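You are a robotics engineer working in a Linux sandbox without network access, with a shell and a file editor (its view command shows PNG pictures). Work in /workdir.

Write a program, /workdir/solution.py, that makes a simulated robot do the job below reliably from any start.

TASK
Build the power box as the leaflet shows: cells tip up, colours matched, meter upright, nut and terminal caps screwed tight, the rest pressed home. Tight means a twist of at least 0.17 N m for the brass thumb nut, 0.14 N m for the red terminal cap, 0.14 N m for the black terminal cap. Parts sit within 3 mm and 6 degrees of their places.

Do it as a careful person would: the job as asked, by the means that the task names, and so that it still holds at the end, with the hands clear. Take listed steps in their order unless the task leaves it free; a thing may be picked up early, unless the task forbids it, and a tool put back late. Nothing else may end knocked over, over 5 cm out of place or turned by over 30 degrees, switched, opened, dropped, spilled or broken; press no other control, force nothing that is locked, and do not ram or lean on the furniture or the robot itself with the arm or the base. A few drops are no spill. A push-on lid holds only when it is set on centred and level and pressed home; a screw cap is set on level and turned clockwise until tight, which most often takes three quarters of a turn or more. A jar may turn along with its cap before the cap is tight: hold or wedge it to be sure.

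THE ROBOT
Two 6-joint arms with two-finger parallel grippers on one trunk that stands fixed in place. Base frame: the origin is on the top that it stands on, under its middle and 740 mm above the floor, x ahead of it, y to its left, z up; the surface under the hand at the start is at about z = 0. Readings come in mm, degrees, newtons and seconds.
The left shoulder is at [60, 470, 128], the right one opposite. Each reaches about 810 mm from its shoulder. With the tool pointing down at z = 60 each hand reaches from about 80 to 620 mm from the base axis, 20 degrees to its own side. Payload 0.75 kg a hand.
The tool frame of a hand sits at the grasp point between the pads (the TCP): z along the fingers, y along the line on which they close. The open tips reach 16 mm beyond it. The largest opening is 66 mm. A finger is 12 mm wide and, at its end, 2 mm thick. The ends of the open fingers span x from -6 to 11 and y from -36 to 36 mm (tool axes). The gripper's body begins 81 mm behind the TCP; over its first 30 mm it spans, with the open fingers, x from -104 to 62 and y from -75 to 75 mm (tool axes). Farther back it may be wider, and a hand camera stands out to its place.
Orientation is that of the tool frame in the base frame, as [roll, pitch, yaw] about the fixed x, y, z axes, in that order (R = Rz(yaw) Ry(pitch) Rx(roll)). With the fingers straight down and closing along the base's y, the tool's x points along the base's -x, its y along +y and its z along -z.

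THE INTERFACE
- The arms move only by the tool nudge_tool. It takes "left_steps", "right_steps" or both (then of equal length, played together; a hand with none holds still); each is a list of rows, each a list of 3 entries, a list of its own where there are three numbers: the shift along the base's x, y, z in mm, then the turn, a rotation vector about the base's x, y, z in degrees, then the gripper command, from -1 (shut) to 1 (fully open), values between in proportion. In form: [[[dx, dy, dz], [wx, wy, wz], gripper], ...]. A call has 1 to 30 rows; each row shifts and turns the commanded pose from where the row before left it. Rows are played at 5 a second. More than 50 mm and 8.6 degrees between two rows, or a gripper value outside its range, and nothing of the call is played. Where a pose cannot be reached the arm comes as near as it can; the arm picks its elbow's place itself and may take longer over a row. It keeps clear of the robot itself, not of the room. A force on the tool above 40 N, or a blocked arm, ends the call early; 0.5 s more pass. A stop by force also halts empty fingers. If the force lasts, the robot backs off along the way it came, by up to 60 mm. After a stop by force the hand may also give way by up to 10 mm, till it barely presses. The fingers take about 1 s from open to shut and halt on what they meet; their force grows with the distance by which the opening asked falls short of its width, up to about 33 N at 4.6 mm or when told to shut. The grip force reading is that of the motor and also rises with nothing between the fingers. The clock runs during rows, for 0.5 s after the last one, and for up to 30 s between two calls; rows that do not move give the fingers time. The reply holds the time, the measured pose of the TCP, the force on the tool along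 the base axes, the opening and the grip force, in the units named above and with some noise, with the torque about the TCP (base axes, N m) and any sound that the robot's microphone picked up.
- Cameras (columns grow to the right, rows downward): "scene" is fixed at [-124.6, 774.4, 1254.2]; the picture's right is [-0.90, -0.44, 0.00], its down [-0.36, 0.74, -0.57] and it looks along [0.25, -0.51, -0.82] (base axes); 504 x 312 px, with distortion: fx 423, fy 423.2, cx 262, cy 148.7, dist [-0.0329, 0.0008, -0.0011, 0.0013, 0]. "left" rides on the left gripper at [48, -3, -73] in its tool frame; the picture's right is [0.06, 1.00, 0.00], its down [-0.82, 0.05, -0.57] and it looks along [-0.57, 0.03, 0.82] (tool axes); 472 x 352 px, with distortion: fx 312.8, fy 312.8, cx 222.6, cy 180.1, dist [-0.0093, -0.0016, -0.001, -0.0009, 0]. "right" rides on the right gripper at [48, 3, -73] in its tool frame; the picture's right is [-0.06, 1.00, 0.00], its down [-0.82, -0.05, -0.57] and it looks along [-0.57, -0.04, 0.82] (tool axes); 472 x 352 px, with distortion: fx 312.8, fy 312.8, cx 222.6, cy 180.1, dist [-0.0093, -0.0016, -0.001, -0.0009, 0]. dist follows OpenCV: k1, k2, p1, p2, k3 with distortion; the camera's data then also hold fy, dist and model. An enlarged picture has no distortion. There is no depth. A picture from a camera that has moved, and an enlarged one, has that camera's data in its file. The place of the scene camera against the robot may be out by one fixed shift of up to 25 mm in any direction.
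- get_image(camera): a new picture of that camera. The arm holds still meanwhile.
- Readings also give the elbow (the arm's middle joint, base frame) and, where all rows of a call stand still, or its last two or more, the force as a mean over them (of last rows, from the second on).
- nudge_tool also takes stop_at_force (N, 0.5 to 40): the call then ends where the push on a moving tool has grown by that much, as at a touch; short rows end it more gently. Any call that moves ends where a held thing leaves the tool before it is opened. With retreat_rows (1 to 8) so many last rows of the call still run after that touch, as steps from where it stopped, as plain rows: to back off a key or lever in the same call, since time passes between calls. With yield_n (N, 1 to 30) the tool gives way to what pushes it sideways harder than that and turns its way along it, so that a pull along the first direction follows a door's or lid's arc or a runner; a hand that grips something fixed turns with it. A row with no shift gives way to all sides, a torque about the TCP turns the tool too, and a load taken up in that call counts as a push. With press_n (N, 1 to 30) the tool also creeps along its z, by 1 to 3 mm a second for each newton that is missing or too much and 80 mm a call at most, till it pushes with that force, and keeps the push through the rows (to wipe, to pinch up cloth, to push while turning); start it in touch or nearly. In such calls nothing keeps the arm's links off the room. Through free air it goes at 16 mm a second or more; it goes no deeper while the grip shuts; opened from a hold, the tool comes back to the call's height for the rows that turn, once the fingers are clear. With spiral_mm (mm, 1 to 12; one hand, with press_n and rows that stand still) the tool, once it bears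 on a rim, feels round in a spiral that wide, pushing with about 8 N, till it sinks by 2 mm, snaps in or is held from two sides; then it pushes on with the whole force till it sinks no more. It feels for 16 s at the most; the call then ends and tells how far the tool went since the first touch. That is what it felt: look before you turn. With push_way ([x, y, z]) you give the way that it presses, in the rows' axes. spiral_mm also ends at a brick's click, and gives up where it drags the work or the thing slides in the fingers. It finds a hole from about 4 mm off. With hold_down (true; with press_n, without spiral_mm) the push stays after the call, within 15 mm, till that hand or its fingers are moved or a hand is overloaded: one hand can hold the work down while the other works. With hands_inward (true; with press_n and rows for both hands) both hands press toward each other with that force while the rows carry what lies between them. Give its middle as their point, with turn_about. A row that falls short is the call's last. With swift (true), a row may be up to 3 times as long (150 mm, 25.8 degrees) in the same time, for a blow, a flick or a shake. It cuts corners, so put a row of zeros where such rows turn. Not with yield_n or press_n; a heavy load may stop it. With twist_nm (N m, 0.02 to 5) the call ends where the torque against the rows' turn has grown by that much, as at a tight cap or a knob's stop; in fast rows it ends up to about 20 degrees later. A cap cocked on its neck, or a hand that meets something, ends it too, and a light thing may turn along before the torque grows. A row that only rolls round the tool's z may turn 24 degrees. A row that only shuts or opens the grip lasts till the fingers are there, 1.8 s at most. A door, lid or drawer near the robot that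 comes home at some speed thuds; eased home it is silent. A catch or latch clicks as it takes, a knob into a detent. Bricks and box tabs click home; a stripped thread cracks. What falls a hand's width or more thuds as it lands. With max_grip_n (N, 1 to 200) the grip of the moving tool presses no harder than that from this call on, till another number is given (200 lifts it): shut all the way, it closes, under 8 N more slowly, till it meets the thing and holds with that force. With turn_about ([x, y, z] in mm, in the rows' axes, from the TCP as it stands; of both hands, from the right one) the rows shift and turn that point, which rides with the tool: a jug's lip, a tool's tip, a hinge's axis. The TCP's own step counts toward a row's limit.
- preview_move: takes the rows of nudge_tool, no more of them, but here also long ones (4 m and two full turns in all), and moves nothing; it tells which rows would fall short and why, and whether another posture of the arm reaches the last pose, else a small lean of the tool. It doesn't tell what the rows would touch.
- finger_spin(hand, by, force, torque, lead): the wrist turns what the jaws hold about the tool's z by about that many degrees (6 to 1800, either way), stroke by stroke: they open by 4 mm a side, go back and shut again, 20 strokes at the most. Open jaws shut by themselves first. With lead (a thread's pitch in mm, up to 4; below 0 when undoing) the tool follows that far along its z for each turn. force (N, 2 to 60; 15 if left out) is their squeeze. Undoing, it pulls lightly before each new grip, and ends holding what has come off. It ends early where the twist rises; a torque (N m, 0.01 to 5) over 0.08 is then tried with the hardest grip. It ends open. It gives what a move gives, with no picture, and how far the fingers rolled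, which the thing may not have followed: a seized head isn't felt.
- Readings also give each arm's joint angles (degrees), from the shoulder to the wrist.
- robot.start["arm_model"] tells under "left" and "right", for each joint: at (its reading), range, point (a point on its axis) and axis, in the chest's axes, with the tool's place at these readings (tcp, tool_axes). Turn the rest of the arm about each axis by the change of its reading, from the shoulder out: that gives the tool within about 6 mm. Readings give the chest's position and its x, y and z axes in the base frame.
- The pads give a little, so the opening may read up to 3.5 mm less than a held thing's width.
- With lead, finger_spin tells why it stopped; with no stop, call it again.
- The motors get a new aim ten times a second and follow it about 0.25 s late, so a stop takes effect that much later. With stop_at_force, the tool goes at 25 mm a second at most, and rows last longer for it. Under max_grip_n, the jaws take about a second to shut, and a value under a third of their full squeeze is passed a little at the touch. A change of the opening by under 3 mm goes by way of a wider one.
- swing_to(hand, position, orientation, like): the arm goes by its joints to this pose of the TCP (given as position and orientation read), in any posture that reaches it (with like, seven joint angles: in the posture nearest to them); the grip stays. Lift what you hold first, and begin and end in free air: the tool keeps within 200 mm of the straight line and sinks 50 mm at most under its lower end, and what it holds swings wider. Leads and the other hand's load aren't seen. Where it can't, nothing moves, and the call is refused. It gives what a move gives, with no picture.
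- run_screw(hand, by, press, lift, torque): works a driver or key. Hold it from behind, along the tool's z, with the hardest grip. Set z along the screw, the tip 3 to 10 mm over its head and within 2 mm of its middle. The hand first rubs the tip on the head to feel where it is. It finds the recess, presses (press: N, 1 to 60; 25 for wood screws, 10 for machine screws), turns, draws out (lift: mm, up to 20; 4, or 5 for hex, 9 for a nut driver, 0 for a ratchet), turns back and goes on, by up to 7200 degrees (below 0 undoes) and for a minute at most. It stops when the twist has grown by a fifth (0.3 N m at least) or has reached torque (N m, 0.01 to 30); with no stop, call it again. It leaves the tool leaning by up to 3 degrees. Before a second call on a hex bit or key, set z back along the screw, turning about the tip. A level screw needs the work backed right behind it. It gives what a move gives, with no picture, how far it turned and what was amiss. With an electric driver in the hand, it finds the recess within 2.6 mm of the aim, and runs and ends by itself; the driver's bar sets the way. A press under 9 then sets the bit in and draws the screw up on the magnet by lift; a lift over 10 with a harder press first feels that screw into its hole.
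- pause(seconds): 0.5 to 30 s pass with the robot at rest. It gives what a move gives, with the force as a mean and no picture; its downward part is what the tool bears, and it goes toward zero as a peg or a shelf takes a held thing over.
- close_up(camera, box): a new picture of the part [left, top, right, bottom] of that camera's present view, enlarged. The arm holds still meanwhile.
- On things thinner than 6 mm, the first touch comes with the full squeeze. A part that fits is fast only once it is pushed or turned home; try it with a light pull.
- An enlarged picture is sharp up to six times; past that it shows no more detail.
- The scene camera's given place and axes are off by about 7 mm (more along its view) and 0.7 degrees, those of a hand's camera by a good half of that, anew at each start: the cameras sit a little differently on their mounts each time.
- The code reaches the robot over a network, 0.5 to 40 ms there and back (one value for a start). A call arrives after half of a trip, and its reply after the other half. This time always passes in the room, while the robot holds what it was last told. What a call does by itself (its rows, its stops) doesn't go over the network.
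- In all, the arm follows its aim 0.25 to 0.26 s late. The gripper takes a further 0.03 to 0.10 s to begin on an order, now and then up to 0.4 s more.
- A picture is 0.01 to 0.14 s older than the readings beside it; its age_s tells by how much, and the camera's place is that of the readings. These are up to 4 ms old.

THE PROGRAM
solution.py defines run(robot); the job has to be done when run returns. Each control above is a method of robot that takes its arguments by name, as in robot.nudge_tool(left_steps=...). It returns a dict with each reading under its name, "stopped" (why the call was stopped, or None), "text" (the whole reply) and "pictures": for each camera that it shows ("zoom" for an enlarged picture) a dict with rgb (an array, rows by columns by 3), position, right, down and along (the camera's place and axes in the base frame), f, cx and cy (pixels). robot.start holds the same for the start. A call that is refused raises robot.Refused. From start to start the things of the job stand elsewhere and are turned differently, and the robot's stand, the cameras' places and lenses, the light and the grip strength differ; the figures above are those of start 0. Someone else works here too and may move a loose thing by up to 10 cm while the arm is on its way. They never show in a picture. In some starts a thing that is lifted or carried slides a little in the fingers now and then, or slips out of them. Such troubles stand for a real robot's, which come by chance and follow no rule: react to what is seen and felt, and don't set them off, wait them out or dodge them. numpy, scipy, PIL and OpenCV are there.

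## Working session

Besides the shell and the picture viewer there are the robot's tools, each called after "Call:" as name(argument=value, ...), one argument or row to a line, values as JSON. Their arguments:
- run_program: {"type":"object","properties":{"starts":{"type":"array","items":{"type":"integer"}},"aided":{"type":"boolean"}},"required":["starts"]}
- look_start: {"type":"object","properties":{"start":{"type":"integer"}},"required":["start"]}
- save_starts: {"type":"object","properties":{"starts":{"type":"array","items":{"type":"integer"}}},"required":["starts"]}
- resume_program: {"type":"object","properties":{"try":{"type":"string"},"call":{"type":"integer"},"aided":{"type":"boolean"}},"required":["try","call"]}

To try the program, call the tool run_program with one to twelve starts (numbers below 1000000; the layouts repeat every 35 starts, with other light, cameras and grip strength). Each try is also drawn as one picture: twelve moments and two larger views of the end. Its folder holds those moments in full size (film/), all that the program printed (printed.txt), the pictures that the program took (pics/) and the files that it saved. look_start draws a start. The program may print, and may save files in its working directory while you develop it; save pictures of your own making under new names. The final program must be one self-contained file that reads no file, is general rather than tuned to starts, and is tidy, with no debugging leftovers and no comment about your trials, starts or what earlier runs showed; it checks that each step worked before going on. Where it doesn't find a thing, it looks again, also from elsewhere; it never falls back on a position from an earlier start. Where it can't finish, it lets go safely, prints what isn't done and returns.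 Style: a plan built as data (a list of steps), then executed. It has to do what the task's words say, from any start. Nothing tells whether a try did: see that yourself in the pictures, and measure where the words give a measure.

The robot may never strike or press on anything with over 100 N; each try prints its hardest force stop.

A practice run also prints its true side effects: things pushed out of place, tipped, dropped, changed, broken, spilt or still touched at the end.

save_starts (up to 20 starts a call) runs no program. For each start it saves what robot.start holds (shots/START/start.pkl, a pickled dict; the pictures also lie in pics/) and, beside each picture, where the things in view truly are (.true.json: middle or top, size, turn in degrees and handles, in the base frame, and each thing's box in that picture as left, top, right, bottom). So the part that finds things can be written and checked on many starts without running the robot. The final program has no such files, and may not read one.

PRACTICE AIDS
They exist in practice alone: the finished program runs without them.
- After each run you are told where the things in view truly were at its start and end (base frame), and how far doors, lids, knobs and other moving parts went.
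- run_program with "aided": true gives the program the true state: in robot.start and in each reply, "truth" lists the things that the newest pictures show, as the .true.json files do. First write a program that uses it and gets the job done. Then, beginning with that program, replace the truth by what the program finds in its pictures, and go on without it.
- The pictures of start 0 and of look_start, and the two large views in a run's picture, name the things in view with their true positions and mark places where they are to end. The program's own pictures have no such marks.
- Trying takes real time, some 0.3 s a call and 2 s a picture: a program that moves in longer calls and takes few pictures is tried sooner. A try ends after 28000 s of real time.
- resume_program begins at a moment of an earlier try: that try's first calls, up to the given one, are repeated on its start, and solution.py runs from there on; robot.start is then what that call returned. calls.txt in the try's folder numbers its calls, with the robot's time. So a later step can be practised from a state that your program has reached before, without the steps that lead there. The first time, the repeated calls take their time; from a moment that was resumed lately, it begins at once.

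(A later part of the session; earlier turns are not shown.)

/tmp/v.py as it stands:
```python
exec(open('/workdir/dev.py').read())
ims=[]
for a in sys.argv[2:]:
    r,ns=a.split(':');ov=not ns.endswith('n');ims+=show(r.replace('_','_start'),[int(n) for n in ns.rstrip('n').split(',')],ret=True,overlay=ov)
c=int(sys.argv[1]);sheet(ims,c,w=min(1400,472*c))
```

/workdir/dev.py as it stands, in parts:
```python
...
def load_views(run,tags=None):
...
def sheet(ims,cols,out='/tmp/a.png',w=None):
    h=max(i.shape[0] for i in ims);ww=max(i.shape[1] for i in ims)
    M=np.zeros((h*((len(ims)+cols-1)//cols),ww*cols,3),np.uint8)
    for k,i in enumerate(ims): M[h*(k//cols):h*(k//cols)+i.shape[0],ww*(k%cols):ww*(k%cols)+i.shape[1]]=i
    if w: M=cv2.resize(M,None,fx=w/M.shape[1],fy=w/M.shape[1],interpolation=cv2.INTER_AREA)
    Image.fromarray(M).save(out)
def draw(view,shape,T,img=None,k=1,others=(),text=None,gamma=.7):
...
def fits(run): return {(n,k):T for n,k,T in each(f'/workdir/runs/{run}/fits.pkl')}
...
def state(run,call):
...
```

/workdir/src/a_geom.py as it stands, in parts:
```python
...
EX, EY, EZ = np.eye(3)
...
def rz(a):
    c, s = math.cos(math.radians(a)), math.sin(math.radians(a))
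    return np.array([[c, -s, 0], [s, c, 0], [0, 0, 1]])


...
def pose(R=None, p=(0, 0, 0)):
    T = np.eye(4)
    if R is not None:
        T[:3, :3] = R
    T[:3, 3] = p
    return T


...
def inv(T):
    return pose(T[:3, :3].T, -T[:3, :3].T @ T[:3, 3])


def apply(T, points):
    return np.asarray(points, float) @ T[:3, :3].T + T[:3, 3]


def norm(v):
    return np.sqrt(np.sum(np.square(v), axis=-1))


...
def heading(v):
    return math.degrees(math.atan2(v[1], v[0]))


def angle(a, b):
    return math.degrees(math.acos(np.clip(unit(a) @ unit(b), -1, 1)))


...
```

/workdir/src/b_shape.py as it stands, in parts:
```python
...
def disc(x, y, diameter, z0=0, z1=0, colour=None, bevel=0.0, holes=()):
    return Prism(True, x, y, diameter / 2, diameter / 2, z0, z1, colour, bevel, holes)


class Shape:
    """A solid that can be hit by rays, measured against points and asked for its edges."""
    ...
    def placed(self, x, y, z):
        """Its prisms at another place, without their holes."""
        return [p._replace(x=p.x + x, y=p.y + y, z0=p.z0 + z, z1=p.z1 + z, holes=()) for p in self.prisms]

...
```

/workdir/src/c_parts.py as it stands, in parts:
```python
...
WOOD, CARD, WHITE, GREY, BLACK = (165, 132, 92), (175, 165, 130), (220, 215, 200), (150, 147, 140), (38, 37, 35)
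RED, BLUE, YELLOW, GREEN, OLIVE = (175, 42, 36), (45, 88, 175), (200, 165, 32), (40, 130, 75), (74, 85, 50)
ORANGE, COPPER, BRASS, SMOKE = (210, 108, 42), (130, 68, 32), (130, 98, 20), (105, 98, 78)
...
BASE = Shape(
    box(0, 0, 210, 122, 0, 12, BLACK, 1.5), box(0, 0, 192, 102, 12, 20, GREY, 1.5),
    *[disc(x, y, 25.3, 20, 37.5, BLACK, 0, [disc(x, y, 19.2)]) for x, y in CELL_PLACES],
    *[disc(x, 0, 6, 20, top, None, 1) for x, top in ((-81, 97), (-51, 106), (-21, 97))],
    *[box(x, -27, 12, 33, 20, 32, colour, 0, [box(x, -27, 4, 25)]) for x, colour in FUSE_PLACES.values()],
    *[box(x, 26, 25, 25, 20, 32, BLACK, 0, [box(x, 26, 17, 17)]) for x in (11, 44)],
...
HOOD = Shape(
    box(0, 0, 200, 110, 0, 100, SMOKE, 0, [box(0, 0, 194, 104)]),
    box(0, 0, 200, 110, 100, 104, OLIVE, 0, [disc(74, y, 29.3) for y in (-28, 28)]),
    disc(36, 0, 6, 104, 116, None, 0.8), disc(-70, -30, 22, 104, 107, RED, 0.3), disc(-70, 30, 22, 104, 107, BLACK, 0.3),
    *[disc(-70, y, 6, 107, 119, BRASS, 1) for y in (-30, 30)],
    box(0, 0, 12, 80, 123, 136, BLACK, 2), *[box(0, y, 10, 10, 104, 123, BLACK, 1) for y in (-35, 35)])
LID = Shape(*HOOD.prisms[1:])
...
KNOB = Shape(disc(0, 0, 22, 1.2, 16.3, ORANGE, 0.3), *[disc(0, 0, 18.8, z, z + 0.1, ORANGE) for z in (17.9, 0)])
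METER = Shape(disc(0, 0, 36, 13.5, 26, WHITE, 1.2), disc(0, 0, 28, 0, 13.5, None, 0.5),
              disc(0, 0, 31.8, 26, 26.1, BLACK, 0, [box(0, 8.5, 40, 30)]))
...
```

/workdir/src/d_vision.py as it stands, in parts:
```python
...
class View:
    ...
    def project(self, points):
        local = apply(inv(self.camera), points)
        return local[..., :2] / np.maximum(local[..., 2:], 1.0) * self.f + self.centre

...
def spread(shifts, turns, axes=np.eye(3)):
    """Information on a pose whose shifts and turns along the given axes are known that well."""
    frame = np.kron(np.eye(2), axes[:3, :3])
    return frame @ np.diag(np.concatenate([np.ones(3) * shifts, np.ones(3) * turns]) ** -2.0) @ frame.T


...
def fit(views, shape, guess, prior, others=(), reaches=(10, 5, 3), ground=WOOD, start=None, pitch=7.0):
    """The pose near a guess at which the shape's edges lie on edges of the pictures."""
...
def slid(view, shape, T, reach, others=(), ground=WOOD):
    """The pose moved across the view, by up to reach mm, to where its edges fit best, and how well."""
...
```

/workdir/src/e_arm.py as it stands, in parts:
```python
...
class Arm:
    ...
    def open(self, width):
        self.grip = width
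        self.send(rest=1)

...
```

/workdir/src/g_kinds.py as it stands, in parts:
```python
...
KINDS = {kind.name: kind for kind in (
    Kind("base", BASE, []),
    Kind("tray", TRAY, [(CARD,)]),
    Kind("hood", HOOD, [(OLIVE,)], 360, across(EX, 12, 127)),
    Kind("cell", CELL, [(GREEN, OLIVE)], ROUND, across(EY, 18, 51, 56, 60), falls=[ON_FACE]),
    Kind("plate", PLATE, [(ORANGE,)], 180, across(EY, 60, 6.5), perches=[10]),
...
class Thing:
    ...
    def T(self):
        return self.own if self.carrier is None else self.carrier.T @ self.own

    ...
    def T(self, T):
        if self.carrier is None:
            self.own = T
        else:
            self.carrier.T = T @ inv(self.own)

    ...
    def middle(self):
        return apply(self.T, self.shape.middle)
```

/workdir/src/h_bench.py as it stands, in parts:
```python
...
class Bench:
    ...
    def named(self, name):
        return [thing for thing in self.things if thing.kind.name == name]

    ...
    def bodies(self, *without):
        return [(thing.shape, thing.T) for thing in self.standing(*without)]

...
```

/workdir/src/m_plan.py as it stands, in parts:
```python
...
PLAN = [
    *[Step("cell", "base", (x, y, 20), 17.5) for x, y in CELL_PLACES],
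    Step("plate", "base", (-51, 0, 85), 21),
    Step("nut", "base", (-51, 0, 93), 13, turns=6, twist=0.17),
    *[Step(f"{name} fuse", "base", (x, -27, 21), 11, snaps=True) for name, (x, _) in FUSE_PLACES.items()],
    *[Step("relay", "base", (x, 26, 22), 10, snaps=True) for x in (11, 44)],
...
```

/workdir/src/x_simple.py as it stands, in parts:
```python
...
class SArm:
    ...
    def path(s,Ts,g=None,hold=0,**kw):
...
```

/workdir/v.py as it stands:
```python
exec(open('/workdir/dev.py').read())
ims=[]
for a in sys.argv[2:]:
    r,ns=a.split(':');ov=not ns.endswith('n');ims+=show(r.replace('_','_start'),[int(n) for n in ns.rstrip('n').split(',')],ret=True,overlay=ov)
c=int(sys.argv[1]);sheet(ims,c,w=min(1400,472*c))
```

```bash
cd /workdir && cat > sv.py <<'EOF'
exec(open('/workdir/dev.py').read())
def cases(run,lo,hi):
    L=open(f'runs/{run}/log.txt').read().split('\n');step=None;out=[];prev=None;sv=None
    for i,l in enumerate(L):
        w=l.split()
        if '=====' in l: step=int(w[3]);n=0
        if 'sight view' in l: sv=int(w[4]);sc=(float(w[5]),int(w[6]))
        if 'gauge view' in l: gv=int(w[4])
        if len(w)>2 and w[2]=='over' and lo<=step<=hi and 'TRUTH' in L[i+1]:
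            t=np.array(L[i+1].split('[')[1].split(']')[0].split(),float);n+=1
            if n==1: out.append(dict(run=run,call=int(w[0]),step=step,sv=sv,gv=gv,truth=t,sc=sc))
    return out
def collect(lo,hi,runs):
    out=[]
    for run in runs:
        C=cases(run,lo,hi)
        if not C: continue
        F=fits(run);V={v.number:v for v in load_views(run,lambda d,n:n in [c['sv'] for c in C]+[c['gv'] for c in C])}
        for c in C:
            st=PLAN[c['step']];B=state(run,c['call']);carrier=B.named(st.onto)[0];carrier.T=F[c['sv'],st.onto]
            c.update(view=V[c['sv']],gview=V[c['gv']],B=B,carrier=carrier,st=st,held=(KINDS[st.part].shape,F[c['gv'],st.part]))
            if abs(apply(inv(carrier.T)@c['held'][1],c['held'][0].middle)[2]-st.place[2]-c['held'][0].middle[2]-c['truth'][2])<6: yield c
def err(c,T):
    s,H=c['held'];return apply(inv(T)@H,s.middle)-c['st'].place-s.middle-c['truth']
def flatten(c,T):
    level=rz(heading(T[:,0]));return pose(level,[*(apply(T,np.array(c['st'].place,float))-level@c['st'].place)[:2],12 if c['carrier'].shape is HOOD else 0])
def run_sight(c,guess,with_parts,zoom=False,pitch=7.):
    carrier,B=c['carrier'],c['B'];shape=LID if carrier.shape is HOOD else BASE;old=carrier.T;carrier.T=guess
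    fitted=[t for t in B.things if t.carrier is carrier and with_parts and (t.kind.round or t.shape is METER or carrier.shape is BASE)]
    if with_parts: shape=Shape(*shape.prisms,*[p for t in fitted for p in t.shape.placed(*t.own[:3,3]) if p.round or carrier.shape is BASE if not p.holes or t.shape is not METER])
    others=B.bodies(carrier,*fitted)+[c['held']];carrier.T=old
    return fit([c['view']]+[c['gview']]*zoom,shape,guess,spread((3,3,1),(.3,.3,1.5)),others,pitch=pitch)
if __name__=='__main__':
    runs=sorted(os.path.basename(p) for p in glob.glob('runs/02[789]_*'));E={}
    for c in collect(int(sys.argv[1]),int(sys.argv[2]),runs):
        g=flatten(c,c['carrier'].T);r=[run_sight(c,g,0),run_sight(c,g,1)]
        r.append(run_sight(c,flatten(c,r[1].T),1));r.append(run_sight(c,flatten(c,r[1].T),1,True))
        e=[err(c,c['carrier'].T)]+[err(c,x.T) for x in r];E.setdefault(c['st'].part,[]).append(e)
        if max(norm(x[:2]) for x in e)>2.3: print(c['run'][9:],c['st'].part,c['sv'],c['sc'],*[x.round(1) for x in e],'%.2f %d'%(r[2].score,r[2].count))
    for k,e in E.items():
        e=np.array(e);print(k,len(e),'rms xy',np.sqrt((e[...,:2]**2).sum(-1).mean(0)),'z',np.sqrt((e[...,2]**2).mean(0)),'mean',e[:,0].mean(0),e[:,3].mean(0))
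EOF
time ./py sv.py 15 19
```

```text
19 meter 379 (0.5, 91) [ 1.7 -3.2 -1.5] [ 0.6 -3.  -1.4] [ 0.6 -1.5  0.4] [ 0.6 -1.5  0.3] [ 0.8 -1.9  1. ] 0.64 148
23 meter 290 (0.64, 185) [ 0.7 -3.5  1.9] [ 0.7 -3.5  1.9] [ 0.6 -3.1  0.9] [ 0.6 -3.1  0.9] [ 0.6 -3.   0.2] 0.57 233
96 meter 369 (0.69, 94) [ 1.3 -2.8  0.1] [ 1.3 -2.7 -0.1] [ 1.3 -2.3 -0.2] [ 1.3 -2.3 -0.2] [ 1.4 -2.3 -0.2] 0.71 84
138 meter 311 (0.38, 48) [-5.5 -0.7  0.3] [-2.6 -0.7  0.3] [-2.7 -1.1  1.1] [-0.2 -0.7 -0.2] [-0.2 -0.9  0.3] 0.53 156
meter 14 rms xy [2.54 2.11 1.87 1.71 1.77] z [0.9  0.88 0.71 0.65 0.66] mean [ 0.1  -0.67 -0.08] [ 0.31 -0.65 -0.1 ]
knob 1 rms xy [2.08 2.09 2.09 2.09 2.15] z [2.73 2.7  2.7  2.7  2.96] mean [-0.31 -2.06  2.73] [-0.29 -2.07  2.7 ]
outlet 4 rms xy [1.62 1.63 1.53 1.53 1.53] z [2.6  2.62 2.57 2.57 2.54] mean [-0.23 -0.64 -1.17] [-0.24 -0.57 -1.16]
real	0m4.701s
user	0m3.890s
sys	0m0.650s
```

```bash
cd /workdir && cat > /tmp/e.py <<'EOF'
import glob,re,numpy as np,sys
np.set_printoptions(suppress=True,precision=1,linewidth=200)
R={}
for d in sorted(glob.glob('runs/02[789]_*')):
    part=None;n=0
    for l in open(d+'/log.txt'):
        w=l.split()
        if '=====' in l: part=' '.join(w[4:]);n=0;first=None
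        if ' route ' in l: ray=re.findall(r'-?[\d.]+',l)[-2:]
        if 'SUNK' in l:
            n+=1
            if n==1: first=l.split('[')[1].split('|')[0].split()
        if 'entered' in l and 'snap' in l:
            R.setdefault(part,[]).append([float(x) for x in l.split('[')[1].split('|')[0].split()]+[n]+[float(x) for x in ray]+[int(d.split('start')[1])])
for k,v in R.items():
    v=np.array(v);print(k,len(v),'mean',v[:,:4].mean(0),'sd',v[:,:3].std(0))
v=np.array(R['knob']);print(v[np.argsort(v[:,5])])
EOF
./py /tmp/e.py; Q=1 W=170 X='travel|sink' ./rng 029_127 869 1000 | head -40
```

```text
red fuse 36 mean [ 0.1 -0.3 -0.5  1. ] sd [0.5 0.8 1. ]
blue fuse 36 mean [-0.1 -0.1 -0.4  1. ] sd [0.5 0.5 0.7]
yellow fuse 36 mean [ 0.  -0.1 -0.6  1. ] sd [0.5 0.5 0.6]
relay 72 mean [-0.2  0.  -0.2  1. ] sd [0.6 0.2 0.6]
charger 31 mean [0.3 1.1 0.3 1.1] sd [0.5 1.2 1. ]
hood 31 mean [-0.1  0.6 -0.6  1. ] sd [0.4 0.9 0.5]
knob 31 mean [ 0.8 -0.3  1.7  2.6] sd [1.6 0.7 1. ]
outlet 31 mean [ 0.2 -0.1 -0.1  1.1] sd [0.3 0.5 0.6]
meter 29 mean [-0.   0.3 -0.5  1.1] sd [0.9 0.7 0.4]
[[  -0.2    0.1    0.     1.    -0.2 -172.6  134. ]
 [   0.9    0.1    1.9    1.     0.3 -167.2  115. ]
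 [   1.    -0.3    1.8    1.    -0.1 -164.2  119. ]
 [   1.     0.4    2.1    1.     0.4 -150.8  100. ]
 [   0.6    0.5    0.9    1.     4.3 -144.    23. ]
 [   1.7   -1.5    2.7    5.     9.  -133.8   13. ]
 [   0.4    0.7    0.8    2.     4.3 -127.7   96. ]
 [   2.7   -2.     2.6    7.    18.1 -124.3  116. ]
 [   1.6   -0.7    1.8    1.    18.2 -122.8  101. ]
 [   1.7   -0.4    2.4    2.     9.  -121.9  138. ]
 [   3.1   -1.9    2.2   10.    17.9 -120.9  127. ]
 [   1.4   -0.7    1.7    1.     8.3 -120.4  104. ]
 [   0.7   -0.4    1.4    1.    18.1 -120.1  114. ]
 [   1.3   -0.6    2.3    1.     9.  -119.4  107. ]
 [   1.1   -0.5    1.6    3.     4.3 -119.2  109. ]
 [   1.4   -0.8    1.6    3.    18.  -118.8  102. ]
 [   1.2   -0.8    1.7    1.     8.9 -117.    19. ]
 [   1.1   -0.6    1.6    3.     8.8 -116.3  124. ]
 [   0.1    0.1    1.1    1.   -17.9  -95.5   94. ]
 [  -3.7    0.1    2.4    7.    26.9  -92.5   15. ]
 [   2.6   -0.1    2.9    9.     9.1  -90.3   98. ]
 [   1.7   -1.8    1.8    4.    18.1  -84.6   20. ]
 [  -0.1   -0.3    4.4    1.   -17.4  -26.6   97. ]
 [  -0.5    0.5    0.6    1.   -36.    15.8  113. ]
 [   1.5    0.     1.1    1.   -18.2   76.4   95. ]
 [   1.9   -0.1   -0.5    1.   -18.    84.    21. ]
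 [  -0.4    0.1    0.5    1.   -17.8   86.6  108. ]
 [  -4.3   -0.2    2.7    6.    27.    89.7   18. ]
 [  -0.6    0.3    2.3    1.    -8.9   91.1   12. ]
 [   1.8   -0.2    0.5    1.   -18.2   91.1   17. ]
 [   2.     1.4    2.2    3.    18.   113.7   16. ]]
869 ===== 15 knob
869 route knob 40 [('right', '[144.8 96.7 22.0 | -179.6 17.2 -102.5]', '[385.6 -49.5 137.5 | 179.8 17.9 -120.9]')]
871 locate knob view 363 0.82 1.0 known 0.88 best knob 0.88 [-0.72 0. 0.51 -0.06 0.28 11.64] [144.3 97.3 0.7 | -0.9 0.1 14.0]
875 between view 364 0.62 1.0 [ 0.05 0.17 -1.59 -0.69 -0.15 -11.91]
876 gripped 20.9 of 22
878 sight view 365 0.64 177 [-0.73 2.94 -0.33 -0.07 0.02 0.17] [385.3 -9.7 11.4 | -0.2 -0.0 -90.7]
880 sight view 366 0.63 181 [ 0.26 -0.25 0.33 0. -0.03 0.06] [385.6 -9.9 11.7 | -0.2 -0.0 -90.6]
881 gauge view 367 0.62 [-1.17 0.58 0.12 1.44 -0.83 5. ]
884 gauge view 368 0.81 [ 0. -0. 0. 0.25 -0.17 0.25]
885 sight view 369 0.58 174 [ 0.26 0.07 -0.45 0.13 -0. 0.13] [385.8 -9.6 11.4 | -0.2 0.1 -90.5]
888 over [0.3 -0.0 22.9 | -0.1 -0.2 -0.0] [0. 0.] 10.8
890 SUNK knob 0 -2.82 [-0.5 1.5 14.8 | -0.3 -0.8 -0.0]
892 gauge view 370 0.85 [ 0. 0. 0.04 0.25 -0. 0.38]
893 sight view 371 0.58 177 [-0.24 0.29 -0.1 0. -0.03 -0.02] [385.6 -9.3 11.3 | -0.2 0.1 -90.5]
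901 over [2.2 -0.2 23.3 | -0.5 -1.1 -0.4] [ 0.73 -0.39] 12.42
903 SUNK knob 1 -2.77 [2.0 0.3 14.8 | -0.9 -1.8 -0.5]
905 gauge view 372 0.85 [-0. -0. 0. 0.31 0. 0.38]
906 sight view 373 0.59 176 [-0.22 -0.31 0.06 -0.06 0.01 -0.06] [385.4 -9.7 11.3 | -0.2 0.1 -90.5]
914 over [1.2 -0.5 22.5 | -0.2 -1.0 -0.5] [ 0.72 -0.38] 12.42
916 SUNK knob 2 -0.97 [1.4 -1.6 13.0 | -0.9 -1.8 -0.4]
918 gauge view 374 0.85 [0. 0. 0.04 0.31 0.83 0.25]
919 sight view 375 0.57 180 [ 0.06 -0.12 0.04 -0. -0.06 0.03] [385.6 -9.9 11.3 | -0.1 0.0 -90.5]
927 over [-0.1 0.3 19.8 | 0.0 -1.6 0.1] [ 0.47 -0.37] 12.42
929 SUNK knob 3 -2.84 [-0.0 1.1 14.8 | -0.1 -2.1 0.1]
931 gauge view 376 0.84 [-0. -0. 0. 0.31 -0. 0.25]
932 sight view 377 0.56 175 [-0.06 0.18 -0.07 0.01 0.11 0.04] [385.3 -9.7 11.3 | -0.2 0.1 -90.5]
940 over [0.6 -0.3 21.8 | 0.2 -1.6 -0.2] [ 0.49 -0.38] 12.43
942 SUNK knob 4 -2.81 [0.3 0.7 14.8 | -0.1 -2.1 -0.3]
945 gauge view 378 0.86 [ 0. -0. 0.04 0.25 0.33 0.13]
946 sight view 379 0.59 178 [ 0.04 0.21 -0. 0.11 -0.05 0.01] [385.4 -9.3 11.3 | -0.2 0.2 -90.5]
954 over [0.9 -1.0 22.0 | 0.1 -1.9 -0.5] [ 0.49 -0.63] 12.43
956 SUNK knob 5 -1.91 [-0.6 0.0 13.9 | -0.2 -2.4 -0.4]
960 gauge view 380 0.8 [ 0. -0.08 -0. 0.19 4.67 -0.12]
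961 sight view 381 0.59 179 [ 0.05 -0.24 -0.12 -0.02 -0.04 0.01] [385.5 -9.5 11.2 | -0.1 0.1 -90.4]
969 over [-0.2 -0.5 22.5 | -3.1 -4.2 0.8] [ 0.75 -0.63] 12.43
971 SUNK knob 6 -1.44 [-0.9 -0.0 13.4 | -3.9 -5.2 0.9]
975 gauge view 382 0.78 [-0.08 0. -0.17 0.25 6.67 -0.5 ]
976 sight view 383 0.55 188 [ 0.09 0.16 0.43 -0.13 0.05 -0.03] [385.5 -9.6 11.6 | -0.2 0.0 -90.5]
978 sight view 384 0.56 162 [-0.24 0.3 0.06 0.07 0.06 -0.04] [385.2 -9.2 11.7 | -0.2 0.1 -90.5]
980 sight view 385 0.57 168 [ 0.12 -0.13 0.01 0.11 0.04 0.14] [385.2 -9.1 11.7 | -0.3 0.2 -90.4]
```

```bash
cd /workdir && cat > /tmp/e2.py <<'EOF'
exec(open('/workdir/dev.py').read())
R={}
for d in sorted(glob.glob('runs/02[789]_*')):
    F=fits(os.path.basename(d))
    for l in open(d+'/log.txt'):
        w=l.split()
        if '=====' in l: part=' '.join(w[4:]);n=0
        if 'between view' in l and (int(w[4]),part) in F: T=F[int(w[4]),part];n=0
        if 'SUNK' in l:
            n+=1;h=float(l.split('[')[1].split('|')[0].split()[2])
            if n==1 and T[2,2]>.9 and T[2,3]<3.5: R.setdefault(part,[]).append([T[2,3],h,np.nan,int(d.split('start')[1])])
        if 'entered' in l and 'snap' in l and part in R: R[part][-1][2]=float(l.split('[')[1].split('|')[0].split()[2])
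for k,v in R.items():
    v=np.array(v);print(k,len(v),'mean',np.nanmean(v,0)[:3],'sd',np.nanstd(v,0)[:3])
print(np.array(R['knob']).T)
EOF
./py /tmp/e2.py 2>/dev/null; ./py v.py 3 029_127:364,367,368 029_127:364n,367n,368n; grep -n -A22 "^def examine" src/j_find.py; cat src/g_kinds.py | sed -n 40,93p
```

```text
cell 175 mean [ 0.71 12.41   nan] sd [0.78 1.62  nan]
nut 36 mean [0.31 8.14  nan] sd [1.3  1.91  nan]
red fuse 30 mean [-0.72  6.91 -0.54] sd [1.74 1.04 0.81]
yellow fuse 31 mean [-0.46  6.54 -0.63] sd [0.89 0.73 0.57]
relay 66 mean [-0.81  5.98 -0.22] sd [1.21 0.69 0.56]
hood 32 mean [-0.23  2.68 -0.59] sd [1.27 1.18 0.49]
knob 31 mean [1.34 9.49 1.71] sd [1.1  3.78 0.95]
outlet 31 mean [-0.56  8.7  -0.11] sd [0.81 1.62 0.57]
meter 31 mean [-0.42  9.07 -0.51] sd [0.87 1.76 0.41]
red cap 30 mean [0.85 8.2   nan] sd [0.68 2.97  nan]
black cap 30 mean [0.29 8.58  nan] sd [0.78 3.08  nan]
blue fuse 34 mean [-0.58  6.42 -0.39] sd [0.92 1.12 0.73]
charger 1 mean [2.54 8.1  0.4 ] sd [0. 0. 0.]
plate 1 mean [ 0.71 12.9    nan] sd [ 0.  0. nan]
[[  1.57   2.59   2.39   3.46   0.36   3.45   1.29   2.84   0.98   1.14   1.71   1.12   0.26   1.5    0.22  -0.02   1.7   -0.11   2.03   0.17   1.45   1.41  -0.15   1.88  -0.18   1.93   1.49   1.87
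   -0.87   0.9    3.21]
 [  6.5   14.8   14.1   14.4    7.4   14.3    7.    12.4    6.3    4.6    6.8    8.8   12.     9.5    7.3    5.6   11.1   10.    15.     4.     4.9   11.8    5.7    2.4    7.4   14.7    8.    11.6
   14.8    6.8   14.2 ]
 [  2.3    2.7    2.4    2.2    0.5    2.7    1.7    1.8   -0.5    0.9    2.1    1.8    1.6    1.7    1.1    1.1    0.8    4.4    2.9    2.3    0.5    1.6    0.6    1.4    1.9    2.6    1.8    1.6
    2.2    0.     2.4 ]
 [ 12.    13.    15.    16.    17.    18.    19.    20.    21.    23.   100.   101.   102.   104.    94.    95.    96.    97.    98.   107.   108.   109.   113.   114.   115.   116.   119.   124.
  127.   134.   138.  ]]
128:def examine(charts, kind, T, others, reach=4.0, uneven=False):
129-    """Fits a part of this kind near a pose and scores how well its paints and edges agree.
130-    Seen from several sides, it may also lie askew or at another height."""
131-    views, shape, matches = [chart.view for chart in charts], kind.shape, []
132-    tilt = 3 if uneven or np.abs(T[2, :3]).max() < 0.996 else 1
133-    trials = [(slid(views[0], shape, T, far, others)[0], spread((8 + reach, 8 + reach, 0.7 * tilt), (tilt, tilt, 12)), 0.0)
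134-              for far in np.arange(reach, 0, -5)]
135-    if len(views) > 1:
136-        ray = views[0].camera[:3, 3] - apply(T, shape.middle)
137-        start = max((shift(*ray * rise / ray[2]) @ trials[0][0] for rise in range(-12, 25, 4)), key=lambda raised: sum(
138-            chart.match(shape, raised, 2).score + slid(chart.view, shape, raised, 3, others)[1] for chart in charts[1:]))
139-        trials += [(moved(start, shape.middle, np.array([0, 0, 0, *lean, 0])), spread(15, 15), 0.04)
140-                   for lean in ((0, 0), (18, 0), (-18, 0), (0, 18), (0, -18))]
141-    for start, prior, doubt in trials:
142-        found = fit(views, shape, T, prior, others, reaches=(14, 10, 6, 3) if doubt else (10, 6, 3), start=start, pitch=5)
143-        if kind.dial and found.score > 0.2:
144-            found = fit(views, shape, dialled(views[0], kind, found.T), prior, others, reaches=(5, 3), pitch=5)
145-        edges = found.score if len(views) == 1 else np.mean(
146-            [fit([view], shape, found.T, spread(0.5, 0.3), others, reaches=(5, 3), pitch=5).score for view in views])
147-        paints, share = np.mean([chart.match(shape, found.T, 0)[1:] for chart in charts], 0)
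148-        DBG.setdefault("alt", []).append((kind.name, found.T, paints, edges, share))  #DBG
149-        sunk = max(0.0, -4 - apply(found.T, shape.creases(10)[:, :3])[:, 2].min())
150-        matches.append(Match(found.T, 0.4 * paints + 0.6 * edges - doubt - sunk / 60, share))
        return Grasps(spins @ np.array(poses)[:, None], np.array(widths), np.array(costs))


def across(axis, width, *heights, cost=0.0):
    """Grips on the part's axis at some heights, the best first."""
    return [Grip(axis, width, EZ * z, cost + rank) for rank, z in enumerate(heights)]


NEUTRAL = (BLACK, WHITE)
KINDS = {kind.name: kind for kind in (
    Kind("base", BASE, []),
    Kind("tray", TRAY, [(CARD,)]),
    Kind("hood", HOOD, [(OLIVE,)], 360, across(EX, 12, 127)),
    Kind("cell", CELL, [(GREEN, OLIVE)], ROUND, across(EY, 18, 51, 56, 60), falls=[ON_FACE]),
    Kind("plate", PLATE, [(ORANGE,)], 180, across(EY, 60, 6.5), perches=[10]),
    Kind("nut", NUT, [(YELLOW,)], ROUND, across(EY, 25, 10.5), falls=[ON_FACE, OVERTURNED]),
    Kind("wider nut", WIDER_NUT, [(YELLOW,)], ROUND),
    *[Kind(f"{name} fuse", fuse_shape(colour), [(colour,)], 180,
           across(EX, 9, 23, 27) + across(EY, 29, 23, 27, cost=1) + across(EZ, 33, 16.5, cost=5),
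           falls=[ON_FACE, ON_LEFT, OVERTURNED]) for name, (_, colour) in FUSE_PLACES.items()],
    Kind("relay", RELAY, [NEUTRAL, (BLACK,)], 90, across(EY, 25, 24, 29), falls=[ON_FACE, OVERTURNED]),
    Kind("charger", CHARGER, [(GREEN, OLIVE), NEUTRAL], 180,
         [Grip(EX, 16, np.array([0, y, 42]), abs(y) / 10) for y in (0, -14, 14)]
         + [Grip(EZ, 55, np.array([0, y, 27.5]), abs(y) / 10) for y in (0, -14, 14)],
         falls=[ON_FACE, ON_LEFT, OVERTURNED]),
    Kind("knob", KNOB, [(ORANGE,)], ROUND, across(EY, 22, 10.5), falls=[ON_FACE]),
    Kind("outlet", OUTLET, [(BLUE,)], 180, across(EY, 36, 21), falls=[ON_FACE, OVERTURNED], dial=OUTLET),
    Kind("meter", METER, [NEUTRAL], 360, across(EY, 36, 21), falls=[ON_FACE, OVERTURNED], dial=DIAL),
    Kind("red cap", cap_shape(RED), [(RED,)], ROUND, across(EY, 24, 10), falls=[ON_FACE]),
    Kind("black cap", cap_shape(BLACK), [NEUTRAL, (BLACK,)], ROUND, across(EY, 24, 10), falls=[ON_FACE]))}


class Thing:
    """One part. Once it is built in, its pose is relative to what carries it. Plain means that its pose is beyond doubt."""

    def __init__(self, kind, T, score=1.0):
        self.kind, self.shape, self.own, self.carrier, self.score, self.plain = kind, kind.shape, T, None, score, False

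    @property
    def T(self):
        return self.own if self.carrier is None else self.carrier.T @ self.own

    @T.setter
    def T(self, T):
        if self.carrier is None:
            self.own = T
        else:
            self.carrier.T = T @ inv(self.own)

    @property
    def middle(self):
        return apply(self.T, self.shape.middle)

Traceback (most recent call last):
  File "/workdir/v.py", line 4, in <module>
    r,ns=a.split(':');ov=not ns.endswith('n');ims+=show(r.replace('_','_start'),[int(n) for n in ns.rstrip('n').split(',')],ret=True,overlay=ov)
                                                                                 ~~~^^^
ValueError: invalid literal for int() with base 10: '364n'
```

View /tmp/a.png

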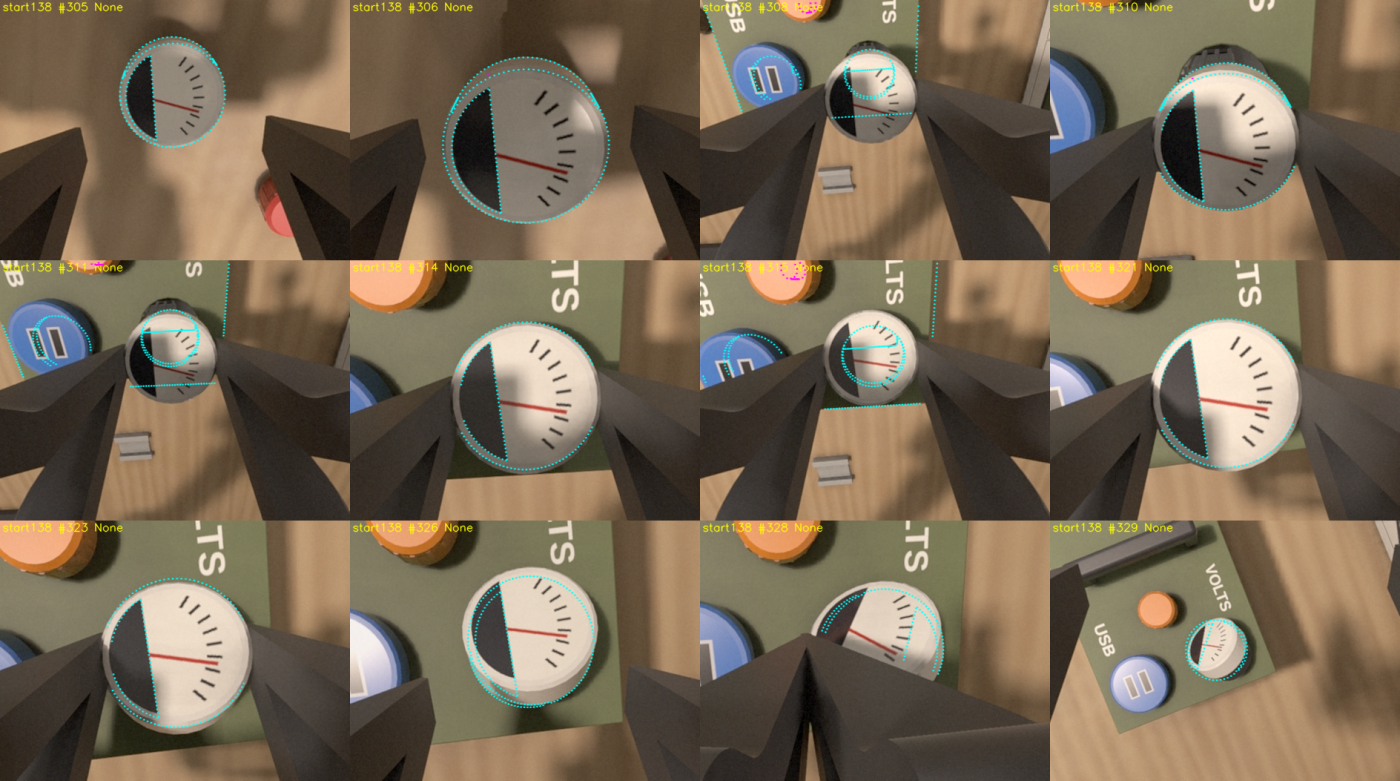

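```bash
cd /workdir && cat > /tmp/k.py <<'EOF'
exec(open('/workdir/dev.py').read())
ims=[];name=sys.argv[1]
for run in ['027_start13','027_start18','029_start138','029_start116','029_start127','028_start98']:
    F=fits(run)
    for l in open(f'runs/{run}/log.txt'):
        w=l.split()
        if '=====' in l: part=' '.join(w[4:])
        if 'between view' in l and part==name: n=int(w[4])
    v=load_views(run,lambda d,k:k==n)[0];im=draw(v,KINDS[name].shape,F[n,name],k=2,text=run);c=(v.project(apply(F[n,name],KINDS[name].shape.middle))*2).astype(int)
    ims.append(im[max(0,c[1]-240):c[1]+240,c[0]-230:c[0]+230])
sheet(ims,3)
EOF
./py /tmp/k.py knob
```

```text
(no output)
```

View /tmp/a.png

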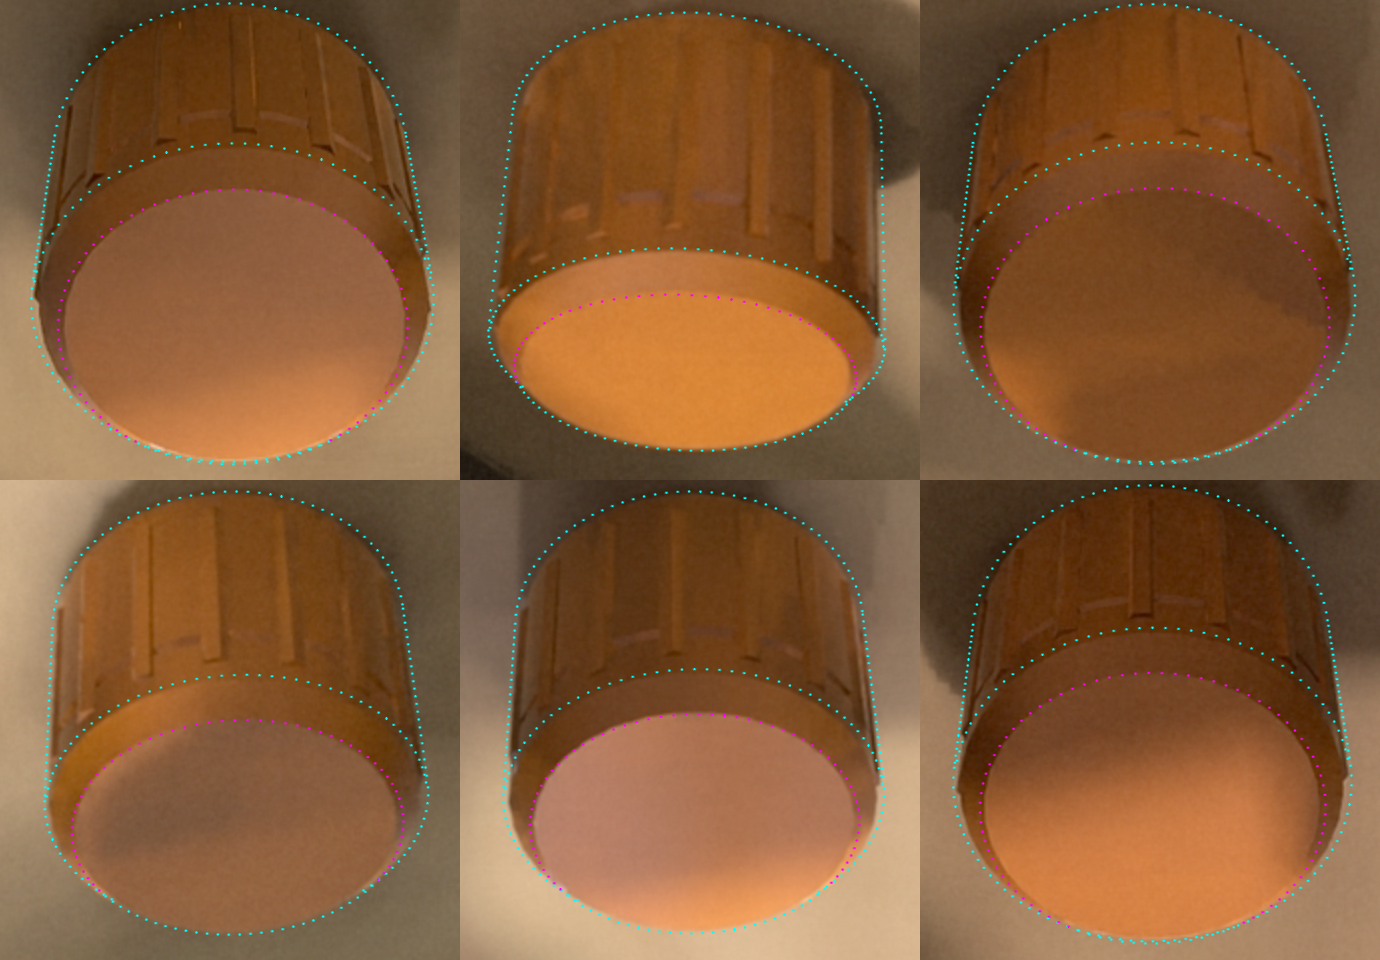

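```bash
cd /workdir && cat > km.py <<'EOF'
exec(open('/workdir/dev.py').read())
def data(name):
    out=[]
    for d in sorted(glob.glob('runs/02[789]_*')):
        run=os.path.basename(d);n=None;e=None
        for l in open(d+'/log.txt'):
            w=l.split()
            if '=====' in l: part=' '.join(w[4:])
            if 'locate' in l and part==name: ln=int(w[w.index('view')+1])
            if 'between view' in l and part==name: n=int(w[4]);n0=ln
            if 'entered' in l and part==name: e=np.array(l.split('[')[1].split('|')[0].split(),float)
        if e is None: continue
        F=fits(run);v=load_views(run,lambda d,k:k==n)[0]
        if F[n,name][2,2]>.9: out.append((v,F[n0,name],F[n,name],e))
    return out
def test(D,shape,label):
    r=[]
    for v,T0,T,e in D:
        f=fit([v],shape,T0,spread((10,10,.7),(1,1,12)),reaches=(10,6,3),start=slid(v,shape,T0,2)[0],pitch=5)
        r.append([*(e+(inv(T)@f.T)[:3,3]),f.T[2,3],f.score,angle(f.T[:3,2],EZ)])
    r=np.array(r);print(label,len(r),'mean',r.mean(0),'sd',r.std(0))
def ribbed(colour,d,h,c,rib,lo,hi,top=None):
    return Shape(disc(0,0,d,c,h-c,colour),disc(0,0,d+rib,lo,hi,colour),*[disc(0,0,top or d-2*c,z,z+.1,colour) for z in (h-.1,0)])
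if __name__=='__main__':
    D=data('knob');test(D,KNOB,'old')
    for c in (1.6,1.8):
        for rib in (.4,.7,1.0): test(D,ribbed(ORANGE,22,18,c,rib,3,15),(c,rib))
    for s in (1.015,1.025): test(D,Shape(disc(0,0,22*s,1.2,16.3*s,ORANGE,.3),*[disc(0,0,18.8*s,z,z+.1,ORANGE) for z in (17.9*s,0)]),s)
    for name,col in (('red cap',RED),('black cap',BLACK)):
        D=data(name);test(D,KINDS[name].shape,name)
        for c in (1.8,2.0):
            for rib in (.4,.7,1.0): test(D,ribbed(col,24,20,c,rib,3,17),(c,rib))
EOF
./py km.py; ./py /tmp/k.py "red cap"
```

```text
old 31 mean [ 0.81 -0.24  1.65  1.28  0.46  1.45] sd [1.54 0.81 0.93 1.15 0.16 0.95]
(1.6, 0.4) 31 mean [ 0.59 -0.35  1.99  1.63  0.39  1.41] sd [1.53 1.22 1.14 1.08 0.17 1.03]
(1.6, 0.7) 31 mean [ 0.58 -0.37  2.01  1.64  0.33  1.12] sd [1.71 1.32 1.16 1.12 0.17 0.89]
(1.6, 1.0) 31 mean [ 0.76 -0.5   1.7   1.32  0.26  1.1 ] sd [1.79 1.24 1.19 1.02 0.14 1.04]
(1.8, 0.4) 31 mean [ 0.5  -0.66  2.19  1.83  0.35  1.32] sd [1.74 1.31 1.5  1.28 0.16 1.08]
(1.8, 0.7) 31 mean [ 0.52 -0.55  2.21  1.85  0.31  1.13] sd [1.64 1.26 1.23 1.2  0.14 0.96]
(1.8, 1.0) 31 mean [ 0.8  -0.59  1.87  1.5   0.28  1.13] sd [1.72 1.23 1.31 1.12 0.11 0.91]
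1.015 31 mean [ 1.   -0.13  1.07  0.68  0.47  1.1 ] sd [1.69 0.9  1.08 0.82 0.15 0.69]
1.025 31 mean [ 1.11 -0.16  0.74  0.36  0.44  1.03] sd [1.72 0.98 1.15 0.81 0.14 0.68]
red cap 30 mean [ 0.38 -0.51  5.28  0.89  0.57  0.87] sd [1.26 0.99 0.76 0.71 0.16 0.49]
(1.8, 0.4) 30 mean [ 0.37 -0.4   5.26  0.86  0.48  1.12] sd [1.23 1.   0.82 0.76 0.17 0.66]
(1.8, 0.7) 30 mean [ 0.24 -0.46  5.32  0.92  0.52  1.22] sd [1.34 0.96 0.86 0.88 0.19 0.84]
(1.8, 1.0) 30 mean [ 0.18 -0.54  5.51  1.12  0.57  1.16] sd [1.3  0.95 0.85 0.89 0.13 0.92]
(2.0, 0.4) 30 mean [ 0.25 -0.45  5.52  1.13  0.4   1.05] sd [1.33 0.98 0.93 0.9  0.19 0.83]
(2.0, 0.7) 30 mean [ 0.21 -0.65  5.75  1.36  0.52  1.11] sd [1.38 1.04 0.82 0.88 0.17 1.04]
(2.0, 1.0) 30 mean [ 0.13 -0.6   5.77  1.38  0.51  1.08] sd [1.49 1.03 1.   1.   0.13 0.86]
black cap 30 mean [-0.27 -0.29  4.91  0.29  0.44  1.52] sd [1.12 0.9  1.12 0.74 0.14 1.21]
(1.8, 0.4) 30 mean [-0.26 -0.35  4.86  0.23  0.26  1.49] sd [1.   1.08 1.24 0.82 0.13 1.24]
(1.8, 0.7) 30 mean [-0.28 -0.33  4.87  0.24  0.38  1.56] sd [1.07 0.93 1.18 0.77 0.15 1.37]
(1.8, 1.0) 30 mean [-0.32 -0.36  4.96  0.34  0.39  1.67] sd [1.09 0.94 1.26 0.89 0.15 1.26]
(2.0, 0.4) 30 mean [-0.28 -0.21  4.92  0.3   0.24  1.66] sd [1.03 1.12 1.36 0.87 0.13 1.26]
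(2.0, 0.7) 30 mean [-0.35 -0.31  5.06  0.44  0.36  1.7 ] sd [1.05 0.97 1.32 0.95 0.15 1.5 ]
(2.0, 1.0) 30 mean [-0.4  -0.22  5.14  0.52  0.36  1.51] sd [1.09 0.87 1.53 1.14 0.13 1.31]Traceback (most recent call last):
  File "/tmp/k.py", line 9, in <module>
    v=load_views(run,lambda d,k:k==n)[0];im=draw(v,KINDS[name].shape,F[n,name],k=2,text=run);c=(v.project(apply(F[n,name],KINDS[name].shape.middle))*2).astype(int)
                                                                     ~^^^^^^^^
KeyError: (404, 'red cap')
```

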